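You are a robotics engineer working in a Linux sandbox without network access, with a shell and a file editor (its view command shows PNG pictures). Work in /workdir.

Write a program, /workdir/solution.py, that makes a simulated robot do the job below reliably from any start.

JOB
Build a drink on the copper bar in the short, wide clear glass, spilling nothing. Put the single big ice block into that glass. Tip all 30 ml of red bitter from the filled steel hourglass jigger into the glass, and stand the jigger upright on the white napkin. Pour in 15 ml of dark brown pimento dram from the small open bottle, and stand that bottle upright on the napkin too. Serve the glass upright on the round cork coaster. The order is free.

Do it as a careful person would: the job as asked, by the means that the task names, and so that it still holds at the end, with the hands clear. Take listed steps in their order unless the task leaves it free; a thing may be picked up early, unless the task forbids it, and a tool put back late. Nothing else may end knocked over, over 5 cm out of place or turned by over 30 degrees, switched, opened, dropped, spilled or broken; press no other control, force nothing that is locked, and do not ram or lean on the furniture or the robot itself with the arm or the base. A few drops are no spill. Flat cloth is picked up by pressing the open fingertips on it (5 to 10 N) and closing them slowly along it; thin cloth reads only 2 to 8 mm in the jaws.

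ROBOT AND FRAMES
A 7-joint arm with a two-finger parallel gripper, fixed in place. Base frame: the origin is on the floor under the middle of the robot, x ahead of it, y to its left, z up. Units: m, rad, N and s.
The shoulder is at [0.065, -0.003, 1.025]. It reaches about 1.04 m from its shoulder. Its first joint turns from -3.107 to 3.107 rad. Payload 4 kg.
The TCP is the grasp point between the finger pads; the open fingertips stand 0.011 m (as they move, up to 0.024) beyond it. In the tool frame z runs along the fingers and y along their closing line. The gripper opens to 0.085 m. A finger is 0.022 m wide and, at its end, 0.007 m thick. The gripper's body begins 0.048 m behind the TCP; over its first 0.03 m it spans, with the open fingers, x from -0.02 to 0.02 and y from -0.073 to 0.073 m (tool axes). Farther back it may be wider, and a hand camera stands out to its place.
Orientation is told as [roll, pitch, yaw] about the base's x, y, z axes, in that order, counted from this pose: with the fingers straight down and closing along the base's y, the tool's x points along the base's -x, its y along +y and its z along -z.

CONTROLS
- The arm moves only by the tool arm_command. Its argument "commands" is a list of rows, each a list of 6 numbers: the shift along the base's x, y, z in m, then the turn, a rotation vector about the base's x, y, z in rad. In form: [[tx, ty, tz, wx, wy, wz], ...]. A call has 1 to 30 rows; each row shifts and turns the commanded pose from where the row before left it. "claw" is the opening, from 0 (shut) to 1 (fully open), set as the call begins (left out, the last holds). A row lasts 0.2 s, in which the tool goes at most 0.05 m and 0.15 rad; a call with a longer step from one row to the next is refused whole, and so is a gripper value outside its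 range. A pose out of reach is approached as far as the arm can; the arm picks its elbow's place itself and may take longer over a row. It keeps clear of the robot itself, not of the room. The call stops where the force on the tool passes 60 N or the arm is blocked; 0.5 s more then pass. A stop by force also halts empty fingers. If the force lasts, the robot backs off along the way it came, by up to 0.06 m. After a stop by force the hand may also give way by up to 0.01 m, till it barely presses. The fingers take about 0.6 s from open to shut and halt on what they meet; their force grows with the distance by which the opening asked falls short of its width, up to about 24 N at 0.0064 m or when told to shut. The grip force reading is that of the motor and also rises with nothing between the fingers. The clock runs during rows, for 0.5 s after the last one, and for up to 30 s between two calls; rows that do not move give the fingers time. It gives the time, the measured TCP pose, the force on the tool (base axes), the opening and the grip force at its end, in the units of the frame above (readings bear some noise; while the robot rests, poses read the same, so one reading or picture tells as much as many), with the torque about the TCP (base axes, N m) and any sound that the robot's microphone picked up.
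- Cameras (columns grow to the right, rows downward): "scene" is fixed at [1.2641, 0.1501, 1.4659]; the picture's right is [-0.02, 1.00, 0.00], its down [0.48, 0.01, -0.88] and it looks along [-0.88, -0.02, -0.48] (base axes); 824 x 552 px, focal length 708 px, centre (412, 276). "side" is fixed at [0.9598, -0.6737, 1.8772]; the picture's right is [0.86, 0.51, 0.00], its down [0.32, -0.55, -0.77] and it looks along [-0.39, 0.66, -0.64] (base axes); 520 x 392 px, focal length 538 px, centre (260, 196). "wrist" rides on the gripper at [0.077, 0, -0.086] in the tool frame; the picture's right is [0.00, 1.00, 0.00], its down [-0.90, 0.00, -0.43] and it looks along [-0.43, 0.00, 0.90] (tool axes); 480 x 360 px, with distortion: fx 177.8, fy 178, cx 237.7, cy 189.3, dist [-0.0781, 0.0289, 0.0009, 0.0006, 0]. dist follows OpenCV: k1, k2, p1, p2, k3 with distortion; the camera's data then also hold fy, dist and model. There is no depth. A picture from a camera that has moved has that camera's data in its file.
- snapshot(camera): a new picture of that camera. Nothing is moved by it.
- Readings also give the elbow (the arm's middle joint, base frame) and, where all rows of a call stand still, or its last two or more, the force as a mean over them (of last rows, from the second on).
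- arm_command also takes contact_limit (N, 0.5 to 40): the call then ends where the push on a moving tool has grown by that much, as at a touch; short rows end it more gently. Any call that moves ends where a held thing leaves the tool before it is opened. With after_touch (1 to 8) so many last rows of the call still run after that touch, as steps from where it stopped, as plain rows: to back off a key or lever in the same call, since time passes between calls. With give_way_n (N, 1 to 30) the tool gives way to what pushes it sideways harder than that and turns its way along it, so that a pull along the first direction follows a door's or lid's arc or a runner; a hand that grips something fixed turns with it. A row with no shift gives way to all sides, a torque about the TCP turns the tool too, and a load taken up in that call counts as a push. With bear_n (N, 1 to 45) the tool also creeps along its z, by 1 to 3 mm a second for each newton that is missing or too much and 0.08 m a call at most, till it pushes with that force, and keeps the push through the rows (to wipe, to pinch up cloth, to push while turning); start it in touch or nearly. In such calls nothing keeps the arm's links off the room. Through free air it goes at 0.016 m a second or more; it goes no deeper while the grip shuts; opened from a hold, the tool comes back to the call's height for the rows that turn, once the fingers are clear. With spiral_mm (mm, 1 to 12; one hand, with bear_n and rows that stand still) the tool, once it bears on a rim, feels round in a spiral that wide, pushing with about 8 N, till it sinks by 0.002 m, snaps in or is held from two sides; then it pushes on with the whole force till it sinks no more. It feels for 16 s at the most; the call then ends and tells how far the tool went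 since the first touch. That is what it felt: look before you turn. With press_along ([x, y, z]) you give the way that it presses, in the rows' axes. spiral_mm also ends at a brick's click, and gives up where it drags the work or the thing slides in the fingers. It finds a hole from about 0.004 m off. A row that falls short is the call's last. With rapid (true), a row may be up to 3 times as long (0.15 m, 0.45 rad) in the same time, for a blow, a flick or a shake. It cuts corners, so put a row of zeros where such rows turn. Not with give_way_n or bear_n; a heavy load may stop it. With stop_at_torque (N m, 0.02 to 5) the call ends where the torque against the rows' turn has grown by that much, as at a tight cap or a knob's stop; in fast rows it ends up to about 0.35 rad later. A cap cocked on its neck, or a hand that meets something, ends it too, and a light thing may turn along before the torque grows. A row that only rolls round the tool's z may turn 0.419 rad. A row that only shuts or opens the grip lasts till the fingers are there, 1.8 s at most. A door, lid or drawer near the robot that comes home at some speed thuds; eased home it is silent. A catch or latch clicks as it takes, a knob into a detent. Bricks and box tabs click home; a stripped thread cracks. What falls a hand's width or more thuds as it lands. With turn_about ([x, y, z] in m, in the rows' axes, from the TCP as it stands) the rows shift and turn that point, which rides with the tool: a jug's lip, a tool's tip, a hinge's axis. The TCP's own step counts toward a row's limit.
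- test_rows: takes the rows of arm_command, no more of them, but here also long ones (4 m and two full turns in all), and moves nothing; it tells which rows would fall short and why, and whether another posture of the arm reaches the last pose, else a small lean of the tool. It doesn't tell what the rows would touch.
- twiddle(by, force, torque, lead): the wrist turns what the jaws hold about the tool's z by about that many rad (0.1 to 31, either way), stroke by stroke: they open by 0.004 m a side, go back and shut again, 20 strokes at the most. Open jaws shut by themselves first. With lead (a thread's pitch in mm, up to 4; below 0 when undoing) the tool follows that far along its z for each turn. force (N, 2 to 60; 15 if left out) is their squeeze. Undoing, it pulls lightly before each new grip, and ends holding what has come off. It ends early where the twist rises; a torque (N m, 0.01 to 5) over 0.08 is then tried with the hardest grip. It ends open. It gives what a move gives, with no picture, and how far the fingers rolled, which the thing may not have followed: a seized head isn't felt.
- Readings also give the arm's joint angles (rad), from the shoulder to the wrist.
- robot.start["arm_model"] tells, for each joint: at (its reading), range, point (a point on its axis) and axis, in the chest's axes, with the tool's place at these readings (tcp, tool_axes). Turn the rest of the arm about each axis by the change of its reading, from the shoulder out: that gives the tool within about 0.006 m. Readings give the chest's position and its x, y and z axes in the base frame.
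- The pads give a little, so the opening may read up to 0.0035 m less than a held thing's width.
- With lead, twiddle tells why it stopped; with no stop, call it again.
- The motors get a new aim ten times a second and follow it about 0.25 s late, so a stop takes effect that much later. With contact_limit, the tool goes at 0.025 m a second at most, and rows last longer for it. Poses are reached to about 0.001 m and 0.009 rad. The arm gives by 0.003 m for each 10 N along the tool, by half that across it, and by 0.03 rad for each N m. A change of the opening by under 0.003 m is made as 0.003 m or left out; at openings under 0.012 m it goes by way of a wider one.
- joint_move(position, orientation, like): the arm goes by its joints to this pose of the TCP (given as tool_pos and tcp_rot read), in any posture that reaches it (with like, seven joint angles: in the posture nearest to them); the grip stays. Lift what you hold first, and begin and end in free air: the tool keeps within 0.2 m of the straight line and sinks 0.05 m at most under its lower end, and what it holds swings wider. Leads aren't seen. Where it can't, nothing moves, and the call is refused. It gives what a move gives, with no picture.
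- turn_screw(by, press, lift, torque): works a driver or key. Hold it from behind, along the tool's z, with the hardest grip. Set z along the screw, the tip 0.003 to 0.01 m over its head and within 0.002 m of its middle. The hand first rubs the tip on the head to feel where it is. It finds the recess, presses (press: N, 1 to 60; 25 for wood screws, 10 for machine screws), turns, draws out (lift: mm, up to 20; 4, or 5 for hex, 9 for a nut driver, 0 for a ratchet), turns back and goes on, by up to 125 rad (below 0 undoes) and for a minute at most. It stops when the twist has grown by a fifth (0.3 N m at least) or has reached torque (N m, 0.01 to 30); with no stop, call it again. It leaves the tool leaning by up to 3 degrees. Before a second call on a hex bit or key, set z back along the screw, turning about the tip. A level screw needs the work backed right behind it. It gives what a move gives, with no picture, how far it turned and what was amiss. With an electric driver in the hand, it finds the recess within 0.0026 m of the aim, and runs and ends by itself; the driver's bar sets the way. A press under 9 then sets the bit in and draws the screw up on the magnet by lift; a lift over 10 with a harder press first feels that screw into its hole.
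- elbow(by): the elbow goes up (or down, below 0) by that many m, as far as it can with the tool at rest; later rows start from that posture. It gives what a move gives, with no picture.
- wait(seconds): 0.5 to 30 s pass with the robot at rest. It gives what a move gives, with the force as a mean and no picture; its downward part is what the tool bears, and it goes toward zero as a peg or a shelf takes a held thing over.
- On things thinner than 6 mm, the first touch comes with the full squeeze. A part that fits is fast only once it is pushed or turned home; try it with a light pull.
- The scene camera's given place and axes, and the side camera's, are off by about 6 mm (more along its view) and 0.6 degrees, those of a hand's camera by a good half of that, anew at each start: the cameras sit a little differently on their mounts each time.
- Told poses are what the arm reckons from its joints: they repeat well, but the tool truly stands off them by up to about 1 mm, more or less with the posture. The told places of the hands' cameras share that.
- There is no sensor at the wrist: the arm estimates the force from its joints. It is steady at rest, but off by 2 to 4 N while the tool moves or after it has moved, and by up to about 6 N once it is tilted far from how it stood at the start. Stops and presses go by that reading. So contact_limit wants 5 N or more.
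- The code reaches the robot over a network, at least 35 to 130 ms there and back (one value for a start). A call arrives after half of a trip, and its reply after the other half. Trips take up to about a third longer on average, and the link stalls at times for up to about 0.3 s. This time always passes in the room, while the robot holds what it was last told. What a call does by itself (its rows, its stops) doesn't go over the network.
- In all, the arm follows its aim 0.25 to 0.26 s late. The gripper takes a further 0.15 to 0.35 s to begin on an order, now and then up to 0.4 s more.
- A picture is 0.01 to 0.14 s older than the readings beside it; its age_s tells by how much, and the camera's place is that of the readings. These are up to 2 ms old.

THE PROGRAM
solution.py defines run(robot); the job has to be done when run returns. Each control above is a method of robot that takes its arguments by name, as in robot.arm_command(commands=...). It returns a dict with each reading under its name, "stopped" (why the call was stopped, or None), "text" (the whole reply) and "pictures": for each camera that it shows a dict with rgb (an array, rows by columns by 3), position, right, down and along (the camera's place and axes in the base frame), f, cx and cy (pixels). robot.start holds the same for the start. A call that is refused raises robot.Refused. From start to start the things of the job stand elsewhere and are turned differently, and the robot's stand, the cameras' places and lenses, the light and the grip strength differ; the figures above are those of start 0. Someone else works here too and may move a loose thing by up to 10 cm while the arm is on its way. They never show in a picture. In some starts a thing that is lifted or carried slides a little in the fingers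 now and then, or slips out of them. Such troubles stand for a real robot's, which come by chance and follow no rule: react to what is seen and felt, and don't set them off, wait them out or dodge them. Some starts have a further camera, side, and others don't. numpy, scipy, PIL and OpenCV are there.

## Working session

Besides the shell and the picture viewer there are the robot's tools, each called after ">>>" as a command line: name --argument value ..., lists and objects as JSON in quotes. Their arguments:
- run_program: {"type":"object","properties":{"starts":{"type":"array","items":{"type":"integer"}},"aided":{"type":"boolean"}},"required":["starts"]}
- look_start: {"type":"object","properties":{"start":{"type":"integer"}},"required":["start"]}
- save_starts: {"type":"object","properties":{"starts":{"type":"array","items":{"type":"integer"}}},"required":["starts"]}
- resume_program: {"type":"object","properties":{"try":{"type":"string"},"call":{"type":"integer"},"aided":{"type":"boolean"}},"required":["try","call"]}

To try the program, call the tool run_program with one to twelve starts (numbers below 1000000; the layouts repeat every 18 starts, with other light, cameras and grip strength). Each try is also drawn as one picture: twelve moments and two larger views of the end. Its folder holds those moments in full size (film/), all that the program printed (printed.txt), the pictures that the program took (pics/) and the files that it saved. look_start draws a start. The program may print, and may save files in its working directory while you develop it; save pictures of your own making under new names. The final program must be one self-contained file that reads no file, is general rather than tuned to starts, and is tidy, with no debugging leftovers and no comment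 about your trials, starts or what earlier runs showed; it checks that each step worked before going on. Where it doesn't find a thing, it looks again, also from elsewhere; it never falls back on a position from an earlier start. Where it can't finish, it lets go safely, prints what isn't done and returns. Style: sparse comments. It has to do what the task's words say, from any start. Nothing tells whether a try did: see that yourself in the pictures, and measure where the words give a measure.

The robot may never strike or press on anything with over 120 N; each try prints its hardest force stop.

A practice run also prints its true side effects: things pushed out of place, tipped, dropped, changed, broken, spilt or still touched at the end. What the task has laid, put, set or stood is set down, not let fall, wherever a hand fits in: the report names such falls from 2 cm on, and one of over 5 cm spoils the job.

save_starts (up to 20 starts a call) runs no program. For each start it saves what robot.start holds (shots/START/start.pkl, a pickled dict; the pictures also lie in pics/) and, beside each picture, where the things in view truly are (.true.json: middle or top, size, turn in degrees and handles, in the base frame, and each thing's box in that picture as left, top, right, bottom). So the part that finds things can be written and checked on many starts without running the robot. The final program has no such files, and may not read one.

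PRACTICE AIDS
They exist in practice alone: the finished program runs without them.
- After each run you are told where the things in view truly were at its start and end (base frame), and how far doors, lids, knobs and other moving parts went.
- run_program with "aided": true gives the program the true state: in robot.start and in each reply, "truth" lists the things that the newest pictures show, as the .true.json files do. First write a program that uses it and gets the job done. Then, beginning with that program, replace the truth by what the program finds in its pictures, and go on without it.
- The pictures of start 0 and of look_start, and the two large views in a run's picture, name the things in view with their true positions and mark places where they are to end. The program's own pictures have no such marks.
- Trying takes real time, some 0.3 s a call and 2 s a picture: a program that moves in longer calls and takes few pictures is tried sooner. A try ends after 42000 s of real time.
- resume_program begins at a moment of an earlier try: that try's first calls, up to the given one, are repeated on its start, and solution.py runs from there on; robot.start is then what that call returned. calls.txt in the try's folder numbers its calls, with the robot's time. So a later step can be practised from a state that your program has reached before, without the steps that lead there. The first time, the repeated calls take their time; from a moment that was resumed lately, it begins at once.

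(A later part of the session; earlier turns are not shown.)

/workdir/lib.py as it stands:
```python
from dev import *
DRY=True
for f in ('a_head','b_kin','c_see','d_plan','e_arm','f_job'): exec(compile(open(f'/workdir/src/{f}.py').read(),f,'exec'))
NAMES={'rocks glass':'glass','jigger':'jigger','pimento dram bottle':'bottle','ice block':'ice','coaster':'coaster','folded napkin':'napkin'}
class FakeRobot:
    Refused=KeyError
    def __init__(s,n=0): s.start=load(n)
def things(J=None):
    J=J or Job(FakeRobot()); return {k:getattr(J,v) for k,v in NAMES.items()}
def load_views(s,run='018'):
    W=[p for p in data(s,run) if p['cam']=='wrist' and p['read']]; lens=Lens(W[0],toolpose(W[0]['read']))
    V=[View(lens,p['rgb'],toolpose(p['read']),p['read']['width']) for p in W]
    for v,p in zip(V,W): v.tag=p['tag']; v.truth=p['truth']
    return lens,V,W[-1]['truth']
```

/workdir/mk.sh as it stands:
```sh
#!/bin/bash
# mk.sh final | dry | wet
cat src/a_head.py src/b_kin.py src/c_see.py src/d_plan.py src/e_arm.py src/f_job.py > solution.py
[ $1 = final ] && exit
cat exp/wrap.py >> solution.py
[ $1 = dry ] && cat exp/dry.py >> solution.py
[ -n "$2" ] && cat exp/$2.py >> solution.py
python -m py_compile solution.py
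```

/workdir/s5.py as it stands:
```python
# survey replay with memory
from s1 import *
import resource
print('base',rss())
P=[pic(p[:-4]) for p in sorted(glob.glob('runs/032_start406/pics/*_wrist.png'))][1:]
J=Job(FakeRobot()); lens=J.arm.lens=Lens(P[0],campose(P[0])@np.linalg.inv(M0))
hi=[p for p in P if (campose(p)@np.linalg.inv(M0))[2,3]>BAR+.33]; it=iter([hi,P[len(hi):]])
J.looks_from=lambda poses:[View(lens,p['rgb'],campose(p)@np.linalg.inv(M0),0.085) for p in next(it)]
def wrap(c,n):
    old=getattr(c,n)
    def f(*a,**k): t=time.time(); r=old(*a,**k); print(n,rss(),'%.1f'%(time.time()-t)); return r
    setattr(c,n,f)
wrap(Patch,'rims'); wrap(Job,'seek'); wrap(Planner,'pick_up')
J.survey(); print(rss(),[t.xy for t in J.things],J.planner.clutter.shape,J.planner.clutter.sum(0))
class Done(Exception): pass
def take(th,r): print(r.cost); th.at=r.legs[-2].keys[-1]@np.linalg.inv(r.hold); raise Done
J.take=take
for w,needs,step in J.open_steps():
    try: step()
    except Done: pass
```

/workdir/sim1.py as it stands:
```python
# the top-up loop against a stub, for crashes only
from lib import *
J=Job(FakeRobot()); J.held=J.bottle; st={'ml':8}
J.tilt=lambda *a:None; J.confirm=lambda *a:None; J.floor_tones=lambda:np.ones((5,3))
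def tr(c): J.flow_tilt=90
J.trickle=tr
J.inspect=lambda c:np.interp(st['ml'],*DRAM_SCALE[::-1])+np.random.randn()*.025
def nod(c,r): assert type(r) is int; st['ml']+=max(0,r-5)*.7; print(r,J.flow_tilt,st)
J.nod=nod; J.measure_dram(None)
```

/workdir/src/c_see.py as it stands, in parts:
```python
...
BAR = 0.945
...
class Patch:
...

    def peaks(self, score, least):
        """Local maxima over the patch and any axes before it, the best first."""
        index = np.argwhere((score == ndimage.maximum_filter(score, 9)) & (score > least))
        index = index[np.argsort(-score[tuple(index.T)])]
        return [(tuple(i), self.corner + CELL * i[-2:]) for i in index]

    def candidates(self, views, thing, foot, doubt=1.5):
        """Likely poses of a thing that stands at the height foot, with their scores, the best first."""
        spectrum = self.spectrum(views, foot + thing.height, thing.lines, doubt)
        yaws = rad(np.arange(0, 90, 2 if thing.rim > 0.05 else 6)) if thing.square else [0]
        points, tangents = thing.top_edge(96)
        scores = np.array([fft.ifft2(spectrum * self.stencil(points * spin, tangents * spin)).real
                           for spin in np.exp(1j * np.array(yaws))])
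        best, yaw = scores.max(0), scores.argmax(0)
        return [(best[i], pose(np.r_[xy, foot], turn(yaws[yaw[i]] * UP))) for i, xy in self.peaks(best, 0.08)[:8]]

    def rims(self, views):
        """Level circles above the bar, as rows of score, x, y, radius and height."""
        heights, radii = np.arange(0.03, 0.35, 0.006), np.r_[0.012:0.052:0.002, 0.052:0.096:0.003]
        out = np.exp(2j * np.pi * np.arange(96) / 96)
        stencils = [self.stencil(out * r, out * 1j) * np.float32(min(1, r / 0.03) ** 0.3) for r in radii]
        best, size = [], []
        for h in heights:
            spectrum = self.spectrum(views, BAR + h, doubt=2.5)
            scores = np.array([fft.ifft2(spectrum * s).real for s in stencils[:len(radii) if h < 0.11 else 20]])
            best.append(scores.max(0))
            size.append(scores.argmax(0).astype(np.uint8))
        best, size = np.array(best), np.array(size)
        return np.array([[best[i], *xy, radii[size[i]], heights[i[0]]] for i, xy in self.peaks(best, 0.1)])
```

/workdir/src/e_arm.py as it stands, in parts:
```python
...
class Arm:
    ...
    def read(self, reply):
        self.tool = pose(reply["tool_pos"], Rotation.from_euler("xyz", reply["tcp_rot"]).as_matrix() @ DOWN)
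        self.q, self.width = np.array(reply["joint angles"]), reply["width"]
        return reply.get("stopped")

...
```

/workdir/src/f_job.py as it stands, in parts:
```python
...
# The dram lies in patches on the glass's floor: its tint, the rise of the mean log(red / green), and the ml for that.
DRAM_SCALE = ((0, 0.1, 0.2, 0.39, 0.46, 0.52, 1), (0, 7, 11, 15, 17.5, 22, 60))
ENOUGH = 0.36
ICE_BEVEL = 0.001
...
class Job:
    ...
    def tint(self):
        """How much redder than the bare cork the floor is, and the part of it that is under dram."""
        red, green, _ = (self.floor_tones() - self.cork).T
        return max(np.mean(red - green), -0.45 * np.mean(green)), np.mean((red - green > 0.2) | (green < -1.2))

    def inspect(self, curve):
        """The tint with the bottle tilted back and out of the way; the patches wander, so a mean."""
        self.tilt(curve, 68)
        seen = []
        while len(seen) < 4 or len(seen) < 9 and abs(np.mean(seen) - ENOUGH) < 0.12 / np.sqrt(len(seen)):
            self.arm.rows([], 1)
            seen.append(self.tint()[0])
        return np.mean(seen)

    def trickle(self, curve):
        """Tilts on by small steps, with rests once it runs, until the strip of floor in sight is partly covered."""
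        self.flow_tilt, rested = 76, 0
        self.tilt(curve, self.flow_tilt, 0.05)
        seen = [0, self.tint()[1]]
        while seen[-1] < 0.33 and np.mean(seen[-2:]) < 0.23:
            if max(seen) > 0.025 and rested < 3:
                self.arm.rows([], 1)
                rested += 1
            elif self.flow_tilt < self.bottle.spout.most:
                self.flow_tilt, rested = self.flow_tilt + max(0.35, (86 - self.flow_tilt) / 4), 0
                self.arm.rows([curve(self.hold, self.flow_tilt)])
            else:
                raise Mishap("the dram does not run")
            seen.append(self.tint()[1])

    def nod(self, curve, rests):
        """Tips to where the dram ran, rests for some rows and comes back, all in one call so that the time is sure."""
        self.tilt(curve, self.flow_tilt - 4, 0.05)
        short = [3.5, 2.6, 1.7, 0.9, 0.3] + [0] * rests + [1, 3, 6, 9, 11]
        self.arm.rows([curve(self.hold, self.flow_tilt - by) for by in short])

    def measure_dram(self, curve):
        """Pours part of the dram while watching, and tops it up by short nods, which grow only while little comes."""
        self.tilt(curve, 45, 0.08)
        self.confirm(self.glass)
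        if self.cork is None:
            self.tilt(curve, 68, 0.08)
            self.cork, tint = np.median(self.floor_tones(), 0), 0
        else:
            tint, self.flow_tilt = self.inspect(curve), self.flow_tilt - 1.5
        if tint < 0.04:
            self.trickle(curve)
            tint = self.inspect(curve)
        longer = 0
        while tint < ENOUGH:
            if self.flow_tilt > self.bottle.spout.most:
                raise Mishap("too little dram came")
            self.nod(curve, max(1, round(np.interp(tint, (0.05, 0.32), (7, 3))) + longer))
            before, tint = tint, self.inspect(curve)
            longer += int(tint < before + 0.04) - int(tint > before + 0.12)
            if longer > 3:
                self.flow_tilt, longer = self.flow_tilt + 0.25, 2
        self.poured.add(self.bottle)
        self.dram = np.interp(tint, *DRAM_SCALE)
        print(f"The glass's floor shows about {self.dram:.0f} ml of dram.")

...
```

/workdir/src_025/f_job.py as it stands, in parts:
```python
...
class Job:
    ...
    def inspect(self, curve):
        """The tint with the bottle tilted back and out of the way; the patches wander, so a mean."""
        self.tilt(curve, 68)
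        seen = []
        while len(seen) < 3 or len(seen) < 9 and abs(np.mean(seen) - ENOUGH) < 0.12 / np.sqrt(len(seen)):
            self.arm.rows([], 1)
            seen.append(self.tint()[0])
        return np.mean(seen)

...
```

```bash
cd /workdir && python - <<'E'
def rep(a,b):
    global s
    assert s.count(a)==1,a
    s=s.replace(a,b)
p='src/f_job.py'; s=open(p).read()
rep('''DRAM_SCALE = ((0, 0.1, 0.2, 0.39, 0.46, 0.52, 1), (0, 7, 11, 15, 17.5, 22, 60))
ENOUGH = 0.36''','''DRAM_SCALE = ((0, 0.1, 0.2, 0.48, 1), (0, 7, 11, 17, 40))
ENOUGH = 0.34''')
rep('while len(seen) < 4 or len(seen) < 9','while len(seen) < 3 or len(seen) < 9')
rep('max(0.35, (86 - self.flow_tilt) / 4)','max(0.3, (86.5 - self.flow_tilt) / 4)')
rep('-0.45 * np.mean(green)','-0.55 * np.mean(green)')
rep('"""How much redder than the bare cork the floor is,','"""How much redder or darker than the bare cork the floor is,')
rep('        longer = 0\n','')
rep('''            self.nod(curve, max(1, round(np.interp(tint, (0.05, 0.32), (7, 3))) + longer))
            before, tint = tint, self.inspect(curve)
            longer += int(tint < before + 0.04) - int(tint > before + 0.12)
            if longer > 3:
                self.flow_tilt, longer = self.flow_tilt + 0.25, 2
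''','''            self.nod(curve, int(np.interp(tint, (0.05, 0.25), (5.5, 2.5))))
            before, tint = tint, self.inspect(curve)
            if tint < before + 0.04:
                self.flow_tilt += 0.12 if tint > 0.13 else 0.25
''')
rep('tops it up by short nods, which grow only while little comes."""','tops it up by short nods, which go deeper only while little comes."""')
open(p,'w').write(s)
p='src/c_see.py'; s=open(p).read()
rep('''    def peaks(self, score, least):''','''    def matched(self, spectrum, stencils):
        """The best score of any stencil at each cell, and which stencil gives it."""
        best, which = np.full(self.shape, -1, np.float32), np.zeros(self.shape, np.uint8)
        for i, stencil in enumerate(stencils):
            score = fft.ifft2(spectrum * stencil).real
            which[score > best] = i
            best = np.maximum(best, score)
        return best, which

    def peaks(self, score, least):''')
rep('''        scores = np.array([fft.ifft2(spectrum * self.stencil(points * spin, tangents * spin)).real
                           for spin in np.exp(1j * np.array(yaws))])
        best, yaw = scores.max(0), scores.argmax(0)
''','''        best, yaw = self.matched(spectrum, (self.stencil(points * spin, tangents * spin) for spin in np.exp(1j * np.array(yaws))))
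''')
rep('''        best, size = [], []
        for h in heights:
            spectrum = self.spectrum(views, BAR + h, doubt=2.5)
            scores = np.array([fft.ifft2(spectrum * s).real for s in stencils[:len(radii) if h < 0.11 else 20]])
            best.append(scores.max(0))
            size.append(scores.argmax(0).astype(np.uint8))
        best, size = np.array(best), np.array(size)
''','''        best, size = (np.zeros((len(heights), *self.shape), kind) for kind in (np.float32, np.uint8))
        for k, h in enumerate(heights):
            stencils = stencils if h < 0.11 else stencils[:20]
            best[k], size[k] = self.matched(self.spectrum(views, BAR + h, doubt=2.5), stencils)
        del stencils
        for view in views:
            view.fields = {}
''')
open(p,'w').write(s)
p='src/f_job.py'; s=open(p).read()
E
python s5.py; python sim1.py | tail -3
```

```text
base (106, 105)
seek (205, 214) 2.0
seek (201, 214) 0.8
rims (148, 302) 18.4
seek (251, 302) 2.8
seek (251, 302) 0.8
rims (157, 350) 23.4
seek (252, 350) 2.6
seek (323, 350) 3.3
seek (324, 350) 0.8
seek (324, 350) 1.4
(136, 350) [array([0.5595, 0.0085]), array([0.6737, 0.3538]), array([0.4619, 0.1772]), array([ 0.5501, -0.1368]), array([0.4689, 0.3007]), array([0.5936, 0.1372])] (24, 4) [12.4675  0.2575  0.871  26.508 ]
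pick_up (142, 350) 9.0
0.7345426275383469
pick_up (154, 385) 12.0
1.8480298413566054
pick_up (142, 385) 18.2
1.6243665055154406
pick_up (138, 388) 8.3
0.7510202651487958
4 97.55000000000007 {'ml': 8.0}
4 97.80000000000007 {'ml': 8.0}
4 97.92000000000007 {'ml': 8.0}Traceback (most recent call last):
  File "/workdir/sim1.py", line 9, in <module>
    J.nod=nod; J.measure_dram(None)
               ~~~~~~~~~~~~~~^^^^^^
  File "f_job", line 432, in measure_dram
lib.Mishap: too little dram came
```

```bash
cd /workdir && sed -i 's/max(0,r-5)\*.7/max(0,r-1)*.7/' sim1.py && python sim1.py | tail -2 && ./mk.sh final && python -m py_compile solution.py && rm -rf src_033 && cp -r src src_033 && (python -m pyflakes solution.py 2>/dev/null || true) && grep -n -A78 "def tint" solution.py | cut -d- -f2- | sed -n 1,62p; df -h /workdir | tail -1
```

```text
2 90.36000000000001 {'ml': 14.999999999999996}
The glass's floor shows about 15 ml of dram.
1266:    def tint(self):
        """How much redder or darker than the bare cork the floor is, and the part of it that is under dram."""
        red, green, _ = (self.floor_tones() - self.cork).T
        return max(np.mean(red - green), -0.55 * np.mean(green)), np.mean((red - green > 0.2) | (green < -1.2))

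    def inspect(self, curve):
        """The tint with the bottle tilted back and out of the way; the patches wander, so a mean."""
        self.tilt(curve, 68)
        seen = []
        while len(seen) < 3 or len(seen) < 9 and abs(np.mean(seen) - ENOUGH) < 0.12 / np.sqrt(len(seen)):
            self.arm.rows([], 1)
            seen.append(self.tint()[0])
        return np.mean(seen)

    def trickle(self, curve):
        """Tilts on by small steps, with rests once it runs, until the strip of floor in sight is partly covered."""
        self.flow_tilt, rested = 76, 0
        self.tilt(curve, self.flow_tilt, 0.05)
        seen = [0, self.tint()[1]]
        while seen[-1] < 0.33 and np.mean(seen[-2:]) < 0.23:
            if max(seen) > 0.025 and rested < 3:
                self.arm.rows([], 1)
                rested += 1
            elif self.flow_tilt < self.bottle.spout.most:
                self.flow_tilt, rested = self.flow_tilt + max(0.3, (86.5 - self.flow_tilt) / 4), 0
                self.arm.rows([curve(self.hold, self.flow_tilt)])
            else:
                raise Mishap("the dram does not run")
            seen.append(self.tint()[1])

    def nod(self, curve, rests):
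        """Tips to where the dram ran, rests for some rows and comes back, all in one call so that the time is sure."""
        self.tilt(curve, self.flow_tilt - 4, 0.05)
        short = [3.5, 2.6, 1.7, 0.9, 0.3] + [0] * rests + [1, 3, 6, 9, 11]
        self.arm.rows([curve(self.hold, self.flow_tilt - by) for by in short])

    def measure_dram(self, curve):
        """Pours part of the dram while watching, and tops it up by short nods, which go deeper only while little comes."""
        self.tilt(curve, 45, 0.08)
        self.confirm(self.glass)
        if self.cork is None:
            self.tilt(curve, 68, 0.08)
            self.cork, tint = np.median(self.floor_tones(), 0), 0
        else:
            tint, self.flow_tilt = self.inspect(curve), self.flow_tilt - 1.5
        if tint < 0.04:
            self.trickle(curve)
            tint = self.inspect(curve)
        while tint < ENOUGH:
            if self.flow_tilt > self.bottle.spout.most:
                raise Mishap("too little dram came")
            self.nod(curve, int(np.interp(tint, (0.05, 0.25), (5.5, 2.5))))
            before, tint = tint, self.inspect(curve)
            if tint < before + 0.04:
                self.flow_tilt += 0.12 if tint > 0.13 else 0.25
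        self.poured.add(self.bottle)
        self.dram = np.interp(tint, *DRAM_SCALE)
        print(f"The glass's floor shows about {self.dram:.0f} ml of dram.")

    def add_ice(self):
        arm, glass, planned = self.arm, self.glass, self.glass.xy
        carry, over, sink, up = self.take(self.ice, self.planner.pick_up(self.ice, [self.planner.sinking(self.ice, glass)]))
/dev/vda        252G  4.5G   77G   6% /
```

>>> run_program --starts '[412,413,414,415,416,417,418,419,420,421,422,424]'

```text
start 412: the program ran to its end; ended at 514 s after 394 calls; force stops 0; side effects: none; picture: runs/033_start412/film.png
truly, at the start (base frame, m): ice block middle [0.612, 0.115, 0.976], turned 96.0 degrees; jigger middle [0.449, 0.219, 1.006], turned 109.0 degrees; rocks glass middle [0.521, 0.162, 0.986], turned 90.0 degrees; folded napkin middle [0.743, 0.322, 0.948], turned 130.0 degrees; pimento dram bottle middle [0.592, -0.17, 1.04], turned 151.0 degrees; coaster middle [0.62, 0.007, 0.948], turned -3.0 degrees; mixing tin middle [0.478, 0.047, 1.009], turned 90.0 degrees; medium shaker tin middle [0.425, 0.457, 1.03], turned 90.0 degrees; shaker lid middle [0.534, 0.478, 1.082], turned 90.0 degrees
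truly, at the end (base frame, m): ice block middle [0.621, 0.007, 0.994], turned 91.0 degrees; rocks glass top [0.621, 0.007, 0.963], turned 93.0 degrees; jigger middle [0.695, 0.28, 1.013], turned 131.0 degrees; rocks glass middle [0.621, 0.007, 0.992], turned 93.0 degrees; folded napkin middle [0.743, 0.322, 0.948], turned 130.0 degrees; pimento dram bottle middle [0.8, 0.313, 1.047], turned 173.0 degrees; coaster middle [0.62, 0.008, 0.948], turned -3.0 degrees; ice tongs middle [0.94, 0.246, 0.957], turned 90.0 degrees; vermouth bottle stopper middle [0.95, 0.45, 1.266], turned 90.0 degrees; cocktail strainer middle [0.78, 0.029, 0.952], turned 102.0 degrees; vermouth bottle middle [0.95, 0.45, 1.106], turned 90.0 degrees; shaker lid middle [0.534, 0.478, 1.082], turned 90.0 degrees; mixing tin middle [0.478, 0.047, 1.009], turned 90.0 degrees; cobbler shaker middle [0.535, 0.478, 0.998], turned 90.0 degrees; medium shaker tin middle [0.425, 0.457, 1.03], turned 90.0 degrees; rum bottle stopper middle [0.95, 0.6, 1.173], turned 90.0 degrees
truly, parts that move: torch igniter slides from 0 (shut) to 4 (open) mm: -0 at the start, -0 to -0 on the way, -0 at the end; torch gas knob turns from 0 (shut) to 90 (open) degrees: 0 at the start, 0 to 0 on the way, 0 at the end
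The glass's floor shows about 14 ml of dram.
The drink is built and served.

start 413: the program ran to its end; ended at 545 s after 436 calls; force stops 0; side effects: none; picture: runs/033_start413/film.png
truly, at the start (base frame, m): ice block middle [0.682, 0.086, 0.976], turned -46.0 degrees; rocks glass top [0.521, 0.062, 0.957], turned 90.0 degrees; jigger middle [0.45, 0.255, 1.006], turned 98.0 degrees; rocks glass middle [0.521, 0.062, 0.986], turned 90.0 degrees; folded napkin middle [0.719, 0.271, 0.948], turned -133.0 degrees; pimento dram bottle middle [0.585, -0.359, 1.04], turned 74.0 degrees; coaster middle [0.605, -0.13, 0.948], turned 62.0 degrees; mixing tin middle [0.478, -0.054, 1.009], turned 90.0 degrees; tall jigger middle [0.442, -0.402, 1.013], turned 90.0 degrees; torch gas knob middle [0.415, -0.474, 1.076], turned to 0.0 degrees (shut 0.0, open 90.0); torch igniter middle [0.415, -0.488, 1.104], slid to -0.0 (shut 0.0, open 0.004); wide jigger middle [0.456, -0.46, 1.005], turned 90.0 degrees
truly, at the end (base frame, m): ice block middle [0.607, -0.129, 0.994], turned -12.0 degrees; rocks glass top [0.607, -0.128, 0.963], turned 90.0 degrees; jigger middle [0.63, 0.268, 1.013], turned 84.0 degrees; rocks glass middle [0.607, -0.128, 0.992], turned 90.0 degrees; folded napkin middle [0.719, 0.271, 0.948], turned -133.0 degrees; pimento dram bottle middle [0.779, 0.273, 1.047], turned 140.0 degrees; coaster middle [0.606, -0.129, 0.948], turned 62.0 degrees; shaker lid middle [0.534, 0.378, 1.082], turned 90.0 degrees; cobbler shaker middle [0.535, 0.378, 0.998], turned 90.0 degrees; mixing tin middle [0.478, -0.054, 1.009], turned 90.0 degrees; medium shaker tin middle [0.425, 0.357, 1.03], turned 90.0 degrees; vermouth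 bottle stopper middle [0.95, 0.35, 1.266], turned 90.0 degrees; large shaker tin middle [0.504, 0.48, 1.034], turned 90.0 degrees; ice tongs middle [0.94, 0.146, 0.957], turned 90.0 degrees; cocktail strainer middle [0.78, -0.071, 0.952], turned 102.0 degrees; vermouth bottle middle [0.95, 0.35, 1.106], turned 90.0 degrees
truly, parts that move: torch gas knob turns from 0 (shut) to 90 (open) degrees: 0 at the start, 0 to 0 on the way, 0 at the end; torch igniter slides from 0 (shut) to 4 (open) mm: -0 at the start, -0 to -0 on the way, -0 at the end
The glass's floor shows about 15 ml of dram.
The drink is built and served.

start 414: the program ran to its end; ended at 605 s after 457 calls; force stops 0; side effects: none; picture: runs/033_start414/film.png
truly, at the start (base frame, m): ice block middle [0.704, 0.167, 0.976], turned -93.0 degrees; rocks glass top [0.421, 0.162, 0.957], turned 90.0 degrees; jigger middle [0.375, 0.298, 1.006], turned 153.0 degrees; rocks glass middle [0.421, 0.162, 0.986], turned 90.0 degrees; folded napkin middle [0.627, 0.427, 0.948], turned -83.0 degrees; pimento dram bottle middle [0.489, -0.184, 1.04], turned 33.0 degrees; coaster middle [0.52, 0.02, 0.948], turned 166.0 degrees; shaker lid middle [0.434, 0.478, 1.082], turned 90.0 degrees; medium shaker tin middle [0.325, 0.457, 1.03], turned 90.0 degrees; cobbler shaker middle [0.435, 0.478, 0.998], turned 90.0 degrees; large shaker tin middle [0.403, 0.58, 1.034], turned 90.0 degrees; cut mixing glass middle [0.325, 0.554, 1.013], turned 90.0 degrees; mixing tin middle [0.378, 0.046, 1.009], turned 90.0 degrees; salt tube cap middle [0.365, 0.647, 1.026], turned 90.0 degrees; dropper cap middle [0.415, 0.641, 1.005], turned 90.0 degrees; dropper cap middle [0.455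, 0.644, 1.005], turned 110.0 degrees
truly, at the end (base frame, m): ice block middle [0.521, 0.02, 0.994], turned -26.0 degrees; rocks glass top [0.521, 0.019, 0.963], turned 94.0 degrees; jigger middle [0.574, 0.358, 1.013], turned -178.0 degrees; rocks glass middle [0.521, 0.019, 0.992], turned 94.0 degrees; folded napkin middle [0.627, 0.427, 0.948], turned -83.0 degrees; pimento dram bottle middle [0.666, 0.433, 1.047], turned 115.0 degrees; coaster middle [0.52, 0.02, 0.948], turned 166.0 degrees; shaker lid middle [0.434, 0.478, 1.082], turned 90.0 degrees; cobbler shaker middle [0.435, 0.478, 0.998], turned 90.0 degrees; mixing tin middle [0.378, 0.046, 1.009], turned 90.0 degrees; ice tongs middle [0.84, 0.246, 0.957], turned 90.0 degrees; vermouth bottle middle [0.85, 0.45, 1.106], turned 90.0 degrees; cocktail strainer middle [0.68, 0.029, 0.952], turned 102.0 degrees; medium shaker tin middle [0.325, 0.457, 1.03], turned 90.0 degrees; large shaker tin middle [0.403, 0.58, 1.034], turned 90.0 degrees
truly, parts that move: torch igniter slides from 0 (shut) to 4 (open) mm: -0 at the start, -0 to -0 on the way, -0 at the end; torch gas knob turns from 0 (shut) to 90 (open) degrees: 0 at the start, 0 to 0 on the way, 0 at the end
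The glass's floor shows about 16 ml of dram.
The drink is built and served.

start 415: the program ran to its end; ended at 532 s after 424 calls; force stops 0; side effects: none; picture: runs/033_start415/film.png
truly, at the start (base frame, m): ice block middle [0.61, 0.085, 0.976], turned -146.0 degrees; rocks glass top [0.471, 0.112, 0.957], turned 90.0 degrees; jigger middle [0.427, 0.262, 1.006], turned -127.0 degrees; rocks glass middle [0.471, 0.112, 0.986], turned 90.0 degrees; folded napkin middle [0.694, 0.403, 0.948], turned -149.0 degrees; pimento dram bottle middle [0.535, -0.222, 1.04], turned 26.0 degrees; coaster middle [0.58, -0.02, 0.948], turned 90.0 degrees; mixing tin middle [0.428, -0.004, 1.009], turned 90.0 degrees; medium shaker tin middle [0.375, 0.407, 1.03], turned 90.0 degrees; shaker lid middle [0.484, 0.428, 1.082], turned 90.0 degrees; cobbler shaker middle [0.485, 0.428, 0.998], turned 90.0 degrees
truly, at the end (base frame, m): ice block middle [0.581, -0.019, 0.994], turned -152.0 degrees; rocks glass top [0.581, -0.019, 0.963], turned 91.0 degrees; jigger middle [0.671, 0.317, 1.013], turned -160.0 degrees; rocks glass middle [0.581, -0.019, 0.992], turned 91.0 degrees; folded napkin middle [0.694, 0.403, 0.948], turned -149.0 degrees; pimento dram bottle middle [0.708, 0.464, 1.047], turned 78.0 degrees; coaster middle [0.58, -0.019, 0.948], turned 90.0 degrees; vermouth bottle stopper middle [0.9, 0.4, 1.266], turned 90.0 degrees; shaker lid middle [0.484, 0.428, 1.082], turned 90.0 degrees; vermouth bottle middle [0.9, 0.4, 1.106], turned 90.0 degrees; ice tongs middle [0.89, 0.196, 0.957], turned 90.0 degrees; cobbler shaker middle [0.485, 0.428, 0.998], turned 90.0 degrees; cocktail strainer middle [0.73, -0.021, 0.952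], turned 102.0 degrees; mixing tin middle [0.428, -0.004, 1.009], turned 90.0 degrees; medium shaker tin middle [0.375, 0.407, 1.03], turned 90.0 degrees; rum bottle stopper middle [0.9, 0.55, 1.173], turned 90.0 degrees
truly, parts that move: torch igniter slides from 0 (shut) to 4 (open) mm: -0 at the start, -0 to -0 on the way, -0 at the end; torch gas knob turns from 0 (shut) to 90 (open) degrees: 0 at the start, 0 to 0 on the way, 0 at the end
The glass's floor shows about 15 ml of dram.
The drink is built and served.

start 416: the program ran to its end; ended at 639 s after 483 calls; force stops 0; side effects: none; picture: runs/033_start416/film.png
truly, at the start (base frame, m): ice block middle [0.65, 0.03, 0.976], turned 90.0 degrees; rocks glass top [0.496, 0.022, 0.957], turned 104.0 degrees; jigger middle [0.47, 0.238, 1.006], turned 80.0 degrees; rocks glass middle [0.496, 0.022, 0.986], turned 104.0 degrees; folded napkin middle [0.759, 0.248, 0.948], turned -88.0 degrees; pimento dram bottle middle [0.598, -0.334, 1.04], turned 20.0 degrees; coaster middle [0.63, -0.07, 0.948], turned 90.0 degrees; mixing tin middle [0.478, -0.053, 1.009], turned 90.0 degrees; medium shaker tin middle [0.425, 0.357, 1.03], turned 90.0 degrees; shaker lid middle [0.534, 0.378, 1.082], turned 90.0 degrees; cobbler shaker middle [0.535, 0.378, 0.998], turned 90.0 degrees
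truly, at the end (base frame, m): ice block middle [0.63, -0.071, 0.994], turned 113.0 degrees; rocks glass top [0.63, -0.071, 0.963], turned 107.0 degrees; jigger middle [0.697, 0.183, 1.013], turned 8.0 degrees; rocks glass middle [0.63, -0.071, 0.992], turned 107.0 degrees; folded napkin middle [0.759, 0.248, 0.948], turned -88.0 degrees; pimento dram bottle middle [0.792, 0.291, 1.047], turned 73.0 degrees; coaster middle [0.63, -0.069, 0.948], turned 90.0 degrees; mixing tin middle [0.478, -0.053, 1.009], turned 90.0 degrees; cocktail strainer middle [0.78, -0.071, 0.952], turned 102.0 degrees; shaker lid middle [0.534, 0.378, 1.082], turned 90.0 degrees; ice tongs middle [0.94, 0.146, 0.957], turned 90.0 degrees; cobbler shaker middle [0.535, 0.378, 0.998], turned 90.0 degrees; vermouth bottle middle [0.95, 0.35, 1.106], turned 90.0 degrees; medium shaker tin middle [0.425, 0.357, 1.03], turned 90.0 degrees; ice cube middle [0.75, -0.263, 0.962], turned 87.0 degrees; ice cube middle [0.709, -0.286, 0.962], turned 158.0 degrees
truly, parts that move: torch igniter slides from 0 (shut) to 4 (open) mm: -0 at the start, -0 to -0 on the way, -0 at the end; torch gas knob turns from 0 (shut) to 90 (open) degrees: 0 at the start, 0 to 0 on the way, 0 at the end
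The glass's floor shows about 16 ml of dram.
The drink is built and served.

start 417: the program ran to its end; ended at 614 s after 454 calls; force stops 0; side effects: none; picture: runs/033_start417/film.png
truly, at the start (base frame, m): ice block middle [0.567, 0.12, 0.976], turned 30.0 degrees; rocks glass top [0.471, 0.162, 0.957], turned 90.0 degrees; jigger middle [0.399, 0.278, 1.006], turned -66.0 degrees; rocks glass middle [0.471, 0.162, 0.986], turned 90.0 degrees; folded napkin middle [0.703, 0.328, 0.948], turned -87.0 degrees; pimento dram bottle middle [0.554, -0.262, 1.04], turned -83.0 degrees; coaster middle [0.556, 0.016, 0.948], turned -2.0 degrees; mixing tin middle [0.428, 0.047, 1.009], turned 90.0 degrees; tall jigger middle [0.392, -0.302, 1.013], turned 90.0 degrees; medium shaker tin middle [0.375, 0.457, 1.03], turned 90.0 degrees
truly, at the end (base frame, m): ice block middle [0.555, 0.021, 0.994], turned 1.0 degrees; rocks glass top [0.556, 0.019, 0.963], turned 99.0 degrees; jigger middle [0.641, 0.263, 1.013], turned 172.0 degrees; rocks glass middle [0.556, 0.019, 0.992], turned 99.0 degrees; folded napkin middle [0.703, 0.328, 0.948], turned -87.0 degrees; pimento dram bottle middle [0.743, 0.33, 1.047], turned -15.0 degrees; coaster middle [0.556, 0.017, 0.948], turned -2.0 degrees; mixing tin middle [0.428, 0.047, 1.009], turned 90.0 degrees; cocktail strainer middle [0.73, 0.029, 0.952], turned 102.0 degrees; ice tongs middle [0.89, 0.246, 0.957], turned 90.0 degrees; shaker lid middle [0.484, 0.478, 1.082], turned 90.0 degrees; ice cube middle [0.7, -0.163, 0.962], turned 87.0 degrees; vermouth bottle stopper middle [0.9, 0.45, 1.266], turned 90.0 degrees; ice cube middle [0.659, -0.186, 0.962], turned 158.0 degrees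; cobbler shaker middle [0.485, 0.478, 0.998], turned 90.0 degrees; vermouth bottle middle [0.9, 0.45, 1.106], turned 90.0 degrees
truly, parts that move: torch igniter slides from 0 (shut) to 4 (open) mm: -0 at the start, -0 to -0 on the way, -0 at the end; torch gas knob turns from 0 (shut) to 90 (open) degrees: 0 at the start, 0 to 0 on the way, 0 at the end
The glass's floor shows about 15 ml of dram.
The drink is built and served.

start 418: the program ran to its end; ended at 517 s after 388 calls; force stops 0; side effects: none; picture: runs/033_start418/film.png
truly, at the start (base frame, m): ice block middle [0.697, 0.127, 0.976], turned 93.0 degrees; rocks glass top [0.462, 0.204, 0.957], turned -78.0 degrees; jigger middle [0.519, 0.282, 1.006], turned -143.0 degrees; rocks glass middle [0.462, 0.204, 0.986], turned -78.0 degrees; folded napkin middle [0.689, 0.331, 0.948], turned 18.0 degrees; pimento dram bottle middle [0.54, -0.263, 1.04], turned -122.0 degrees; coaster middle [0.571, 0.072, 0.948], turned -40.0 degrees; mixing tin middle [0.428, -0.003, 1.009], turned 90.0 degrees; shaker lid middle [0.484, 0.428, 1.082], turned 90.0 degrees; medium shaker tin middle [0.375, 0.407, 1.03], turned 90.0 degrees; cobbler shaker middle [0.485, 0.428, 0.998], turned 90.0 degrees; large shaker tin middle [0.453, 0.53, 1.034], turned 90.0 degrees; cut mixing glass middle [0.375, 0.504, 1.013], turned 90.0 degrees
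truly, at the end (base frame, m): ice block middle [0.571, 0.072, 0.994], turned 66.0 degrees; rocks glass top [0.571, 0.073, 0.963], turned -95.0 degrees; jigger middle [0.65, 0.252, 1.013], turned -146.0 degrees; rocks glass middle [0.571, 0.073, 0.992], turned -95.0 degrees; folded napkin middle [0.689, 0.331, 0.948], turned 18.0 degrees; pimento dram bottle middle [0.717, 0.383, 1.047], turned -52.0 degrees; coaster middle [0.571, 0.072, 0.948], turned -40.0 degrees; mixing tin middle [0.428, -0.003, 1.009], turned 90.0 degrees; cocktail strainer middle [0.73, -0.021, 0.952], turned 102.0 degrees; shaker lid middle [0.484, 0.428, 1.082], turned 90.0 degrees; ice tongs middle [0.89, 0.196, 0.957], turned 90.0 degrees; cobbler shaker middle [0.485, 0.428, 0.998], turned 90.0 degrees; vermouth bottle middle [0.9, 0.4, 1.106], turned 90.0 degrees; medium shaker tin middle [0.375, 0.407, 1.03], turned 90.0 degrees; ice cube middle [0.7, -0.213, 0.962], turned 87.0 degrees
truly, parts that move: torch igniter slides from 0 (shut) to 4 (open) mm: -0 at the start, -0 to -0 on the way, -0 at the end; torch gas knob turns from 0 (shut) to 90 (open) degrees: 0 at the start, 0 to 0 on the way, 0 at the end
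The glass's floor shows about 16 ml of dram.
The drink is built and served.

start 419: the program ran to its end; ended at 663 s after 517 calls; force stops 0; side effects: none; picture: runs/033_start419/film.png
truly, at the start (base frame, m): ice block middle [0.574, 0.034, 0.976], turned -150.0 degrees; rocks glass top [0.471, 0.062, 0.957], turned 90.0 degrees; jigger middle [0.405, 0.227, 1.006], turned -139.0 degrees; rocks glass middle [0.471, 0.062, 0.986], turned 90.0 degrees; folded napkin middle [0.698, 0.242, 0.948], turned 38.0 degrees; pimento dram bottle middle [0.55, -0.2, 1.04], turned 90.0 degrees; coaster middle [0.58, -0.07, 0.948], turned 90.0 degrees; medium shaker tin middle [0.375, 0.357, 1.03], turned 90.0 degrees; shaker lid middle [0.484, 0.378, 1.082], turned 90.0 degrees; cut mixing glass middle [0.375, 0.454, 1.013], turned 90.0 degrees; large shaker tin middle [0.453, 0.48, 1.034], turned 90.0 degrees; cobbler shaker middle [0.485, 0.378, 0.998], turned 90.0 degrees; salt tube cap middle [0.415, 0.547, 1.026], turned 90.0 degrees; dropper cap middle [0.465, 0.541, 1.005], turned 90.0 degrees; salt tube middle [0.415, 0.547, 0.989], turned 90.0 degrees; dropper cap middle [0.505, 0.544, 1.005], turned 110.0 degrees
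truly, at the end (base frame, m): ice block middle [0.581, -0.07, 0.994], turned -158.0 degrees; rocks glass top [0.581, -0.07, 0.963], turned 50.0 degrees; jigger middle [0.686, 0.153, 1.013], turned -117.0 degrees; rocks glass middle [0.581, -0.07, 0.992], turned 50.0 degrees; folded napkin middle [0.698, 0.242, 0.948], turned 38.0 degrees; pimento dram bottle middle [0.731, 0.268, 1.047], turned 109.0 degrees; coaster middle [0.58, -0.069, 0.948], turned 90.0 degrees; cocktail strainer middle [0.73, -0.071, 0.952], turned 102.0 degrees; mixing tin middle [0.428, -0.053, 1.009], turned 90.0 degrees; ice tongs middle [0.89, 0.146, 0.957], turned 90.0 degrees; vermouth bottle stopper middle [0.9, 0.35, 1.266], turned 90.0 degrees; ice cube middle [0.7, -0.263, 0.962], turned 87.0 degrees; shaker lid middle [0.484, 0.378, 1.082], turned 90.0 degrees; ice cube middle [0.659, -0.286, 0.962], turned 158.0 degrees; vermouth bottle middle [0.9, 0.35, 1.106], turned 90.0 degrees; ice cube middle [0.741, -0.286, 0.962], turned 28.0 degrees
truly, parts that move: torch igniter slides from 0 (shut) to 4 (open) mm: -0 at the start, -0 to -0 on the way, -0 at the end; torch gas knob turns from 0 (shut) to 90 (open) degrees: 0 at the start, 0 to 0 on the way, 0 at the end
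At the glass on the coaster: stopped in row 7: the held thing left the tool; the commanded pose is now the measured one.
The glass's floor shows about 14 ml of dram.
The drink is built and served.

start 420: the program ran to its end; ended at 587 s after 439 calls; force stops 0; side effects: none; picture: runs/033_start420/film.png
truly, at the start (base frame, m): ice block middle [0.576, 0.147, 0.976], turned 180.0 degrees; rocks glass top [0.446, 0.196, 0.957], turned -43.0 degrees; jigger middle [0.466, 0.325, 1.006], turned -44.0 degrees; rocks glass middle [0.446, 0.196, 0.986], turned -43.0 degrees; folded napkin middle [0.685, 0.35, 0.948], turned -54.0 degrees; pimento dram bottle middle [0.532, -0.126, 1.04], turned -102.0 degrees; coaster middle [0.589, 0.048, 0.948], turned 82.0 degrees; mixing tin middle [0.428, 0.047, 1.009], turned 90.0 degrees; medium shaker tin middle [0.375, 0.457, 1.03], turned 90.0 degrees; shaker lid middle [0.484, 0.478, 1.082], turned 90.0 degrees
truly, at the end (base frame, m): ice block middle [0.589, 0.048, 0.994], turned -177.0 degrees; rocks glass top [0.589, 0.049, 0.963], turned -25.0 degrees; jigger middle [0.595, 0.364, 1.013], turned -105.0 degrees; rocks glass middle [0.589, 0.049, 0.992], turned -25.0 degrees; folded napkin middle [0.685, 0.35, 0.948], turned -54.0 degrees; pimento dram bottle middle [0.74, 0.34, 1.047], turned -87.0 degrees; coaster middle [0.589, 0.048, 0.948], turned 82.0 degrees; shaker lid middle [0.484, 0.478, 1.082], turned 90.0 degrees; cobbler shaker middle [0.485, 0.478, 0.998], turned 90.0 degrees; mixing tin middle [0.428, 0.047, 1.009], turned 90.0 degrees; vermouth bottle stopper middle [0.9, 0.45, 1.266], turned 90.0 degrees; medium shaker tin middle [0.375, 0.457, 1.03], turned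 90.0 degrees; ice tongs middle [0.89, 0.246, 0.957], turned 90.0 degrees; vermouth bottle middle [0.9, 0.45, 1.106], turned 90.0 degrees; cocktail strainer middle [0.73, 0.029, 0.952], turned 102.0 degrees; large shaker tin middle [0.453, 0.58, 1.034], turned 90.0 degrees
truly, parts that move: torch igniter slides from 0 (shut) to 4 (open) mm: -0 at the start, -0 to -0 on the way, -0 at the end; torch gas knob turns from 0 (shut) to 90 (open) degrees: 0 at the start, 0 to 0 on the way, 0 at the end
The glass's floor shows about 15 ml of dram.
The drink is built and served.

start 421: the program ran to its end; ended at 614 s after 465 calls; force stops 0; side effects: none; picture: runs/033_start421/film.png
truly, at the start (base frame, m): ice block middle [0.687, 0.143, 0.976], turned 59.0 degrees; rocks glass top [0.416, 0.172, 0.957], turned -77.0 degrees; jigger middle [0.412, 0.341, 1.006], turned 162.0 degrees; rocks glass middle [0.416, 0.172, 0.986], turned -77.0 degrees; folded napkin middle [0.624, 0.34, 0.948], turned -168.0 degrees; pimento dram bottle middle [0.498, -0.176, 1.04], turned -78.0 degrees; coaster middle [0.499, -0.037, 0.948], turned -95.0 degrees; mixing tin middle [0.378, -0.004, 1.009], turned 90.0 degrees; shaker lid middle [0.434, 0.428, 1.082], turned 90.0 degrees; medium shaker tin middle [0.325, 0.407, 1.03], turned 90.0 degrees; cobbler shaker middle [0.435, 0.428, 0.998], turned 90.0 degrees; cocktail strainer middle [0.68, -0.021, 0.952], turned 102.0 degrees
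truly, at the end (base frame, m): ice block middle [0.501, -0.036, 0.994], turned 55.0 degrees; rocks glass top [0.501, -0.036, 0.963], turned -76.0 degrees; jigger middle [0.575, 0.263, 1.013], turned 168.0 degrees; rocks glass middle [0.501, -0.036, 0.992], turned -76.0 degrees; folded napkin middle [0.624, 0.34, 0.948], turned -168.0 degrees; pimento dram bottle middle [0.653, 0.39, 1.047], turned -34.0 degrees; coaster middle [0.499, -0.037, 0.948], turned -95.0 degrees; mixing tin middle [0.378, -0.004, 1.009], turned 90.0 degrees; shaker lid middle [0.434, 0.428, 1.082], turned 90.0 degrees; cocktail strainer middle [0.68, -0.021, 0.952], turned 102.0 degrees; ice tongs middle [0.84, 0.196, 0.957], turned 90.0 degrees; cobbler shaker middle [0.435, 0.428, 0.998], turned 90.0 degrees; vermouth bottle middle [0.85, 0.4, 1.106], turned 90.0 degrees; medium shaker tin middle [0.325, 0.407, 1.03], turned 90.0 degrees; ice cube middle [0.65, -0.213, 0.962], turned 87.0 degrees
truly, parts that move: torch igniter slides from 0 (shut) to 4 (open) mm: -0 at the start, -0 to -0 on the way, -0 at the end; torch gas knob turns from 0 (shut) to 90 (open) degrees: 0 at the start, 0 to 0 on the way, 0 at the end
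The glass's floor shows about 15 ml of dram.
The drink is built and served.

start 422: the program ran to its end; ended at 545 s after 402 calls; force stops 0; side effects: none; picture: runs/033_start422/film.png
truly, at the start (base frame, m): ice block middle [0.622, 0.173, 0.976], turned -100.0 degrees; rocks glass top [0.471, 0.162, 0.957], turned 90.0 degrees; jigger middle [0.468, 0.316, 1.006], turned -57.0 degrees; rocks glass middle [0.471, 0.162, 0.986], turned 90.0 degrees; folded napkin middle [0.676, 0.391, 0.948], turned 161.0 degrees; pimento dram bottle middle [0.536, -0.164, 1.04], turned -103.0 degrees; coaster middle [0.584, -0.035, 0.948], turned 85.0 degrees; mixing tin middle [0.428, 0.047, 1.009], turned 90.0 degrees; tall jigger middle [0.392, -0.302, 1.013], turned 90.0 degrees
truly, at the end (base frame, m): ice block middle [0.587, -0.034, 0.994], turned -93.0 degrees; rocks glass top [0.586, -0.033, 0.963], turned 93.0 degrees; jigger middle [0.596, 0.352, 1.013], turned -35.0 degrees; rocks glass middle [0.586, -0.033, 0.992], turned 93.0 degrees; folded napkin middle [0.676, 0.391, 0.948], turned 161.0 degrees; pimento dram bottle middle [0.711, 0.38, 1.047], turned -28.0 degrees; coaster middle [0.584, -0.035, 0.948], turned 85.0 degrees; shaker lid middle [0.484, 0.478, 1.082], turned 90.0 degrees; mixing tin middle [0.428, 0.047, 1.009], turned 90.0 degrees; cobbler shaker middle [0.485, 0.478, 0.998], turned 90.0 degrees; vermouth bottle stopper middle [0.9, 0.45, 1.266], turned 90.0 degrees; medium shaker tin middle [0.375, 0.457, 1.03], turned 90.0 degrees; ice tongs middle [0.89, 0.246, 0.957], turned 90.0 degrees; cocktail strainer middle [0.73, 0.029, 0.952], turned 102.0 degrees; vermouth bottle middle [0.9, 0.45, 1.106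], turned 90.0 degrees; large shaker tin middle [0.453, 0.58, 1.034], turned 90.0 degrees
truly, parts that move: torch igniter slides from 0 (shut) to 4 (open) mm: -0 at the start, -0 to -0 on the way, -0 at the end; torch gas knob turns from 0 (shut) to 90 (open) degrees: 0 at the start, 0 to 0 on the way, 0 at the end
The glass's floor shows about 15 ml of dram.
The drink is built and served.

start 424: the program ran to its end; ended at 566 s after 426 calls; force stops 0; side effects: none; picture: runs/033_start424/film.png
truly, at the start (base frame, m): ice block middle [0.593, 0.138, 0.976], turned -57.0 degrees; rocks glass top [0.461, 0.178, 0.957], turned -75.0 degrees; jigger middle [0.467, 0.301, 1.006], turned -167.0 degrees; rocks glass middle [0.461, 0.178, 0.986], turned -75.0 degrees; folded napkin middle [0.673, 0.355, 0.948], turned 138.0 degrees; pimento dram bottle middle [0.549, -0.136, 1.04], turned -88.0 degrees; coaster middle [0.558, 0.009, 0.948], turned -26.0 degrees; medium shaker tin middle [0.375, 0.457, 1.03], turned 90.0 degrees; shaker lid middle [0.484, 0.478, 1.082], turned 90.0 degrees; cut mixing glass middle [0.375, 0.554, 1.013], turned 90.0 degrees; cobbler shaker middle [0.485, 0.478, 0.998], turned 90.0 degrees; mixing tin middle [0.428, 0.046, 1.009], turned 90.0 degrees; large shaker tin middle [0.454, 0.58, 1.034], turned 90.0 degrees; salt tube cap middle [0.415, 0.646, 1.026], turned 90.0 degrees
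truly, at the end (base frame, m): ice block middle [0.56, 0.011, 0.994], turned -89.0 degrees; rocks glass top [0.559, 0.011, 0.963], turned -76.0 degrees; jigger middle [0.585, 0.349, 1.013], turned -130.0 degrees; rocks glass middle [0.559, 0.011, 0.992], turned -76.0 degrees; folded napkin middle [0.673, 0.355, 0.948], turned 138.0 degrees; pimento dram bottle middle [0.698, 0.385, 1.047], turned -13.0 degrees; coaster middle [0.558, 0.01, 0.948], turned -26.0 degrees; shaker lid middle [0.484, 0.478, 1.082], turned 90.0 degrees; mixing tin middle [0.428, 0.046, 1.009], turned 90.0 degrees; cobbler shaker middle [0.485, 0.478, 0.998], turned 90.0 degrees; medium shaker tin middle [0.375, 0.457, 1.03], turned 90.0 degrees; cocktail strainer middle [0.73, 0.029, 0.952], turned 102.0 degrees; ice tongs middle [0.89, 0.246, 0.957], turned 90.0 degrees; vermouth bottle middle [0.9, 0.45, 1.106], turned 90.0 degrees; large shaker tin middle [0.454, 0.58, 1.034], turned 90.0 degrees; cut mixing glass middle [0.375, 0.554, 1.013], turned 90.0 degrees
truly, parts that move: torch igniter slides from 0 (shut) to 4 (open) mm: -0 at the start, -0 to -0 on the way, -0 at the end; torch gas knob turns from 0 (shut) to 90 (open) degrees: 0 at the start, 0 to 0 on the way, 0 at the end
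The glass's floor shows about 14 ml of dram.
The drink is built and served.
```

```bash
cd /workdir && ls runs | tail -15 && cmp solution.py runs/033_start412/solution.py && echo same; wc solution.py; ls runs/033_start419; cat runs/033_start419/printed.txt; grep -nE "open\(|pickle|truth|imwrite|np\.save|np\.load|start ?[0-9]" solution.py
```

```text
032_start506
032_start507
032_start508
033_start412
033_start413
033_start414
033_start415
033_start416
033_start417
033_start418
033_start419
033_start420
033_start421
033_start422
033_start424
same
 1391  8588 71084 solution.py
calls.txt
film
film.png
pics
printed.txt
solution.py
At the glass on the coaster: stopped in row 7: the held thing left the tool; the commanded pose is now the measured one.
The glass's floor shows about 14 ml of dram.
The drink is built and served.
```

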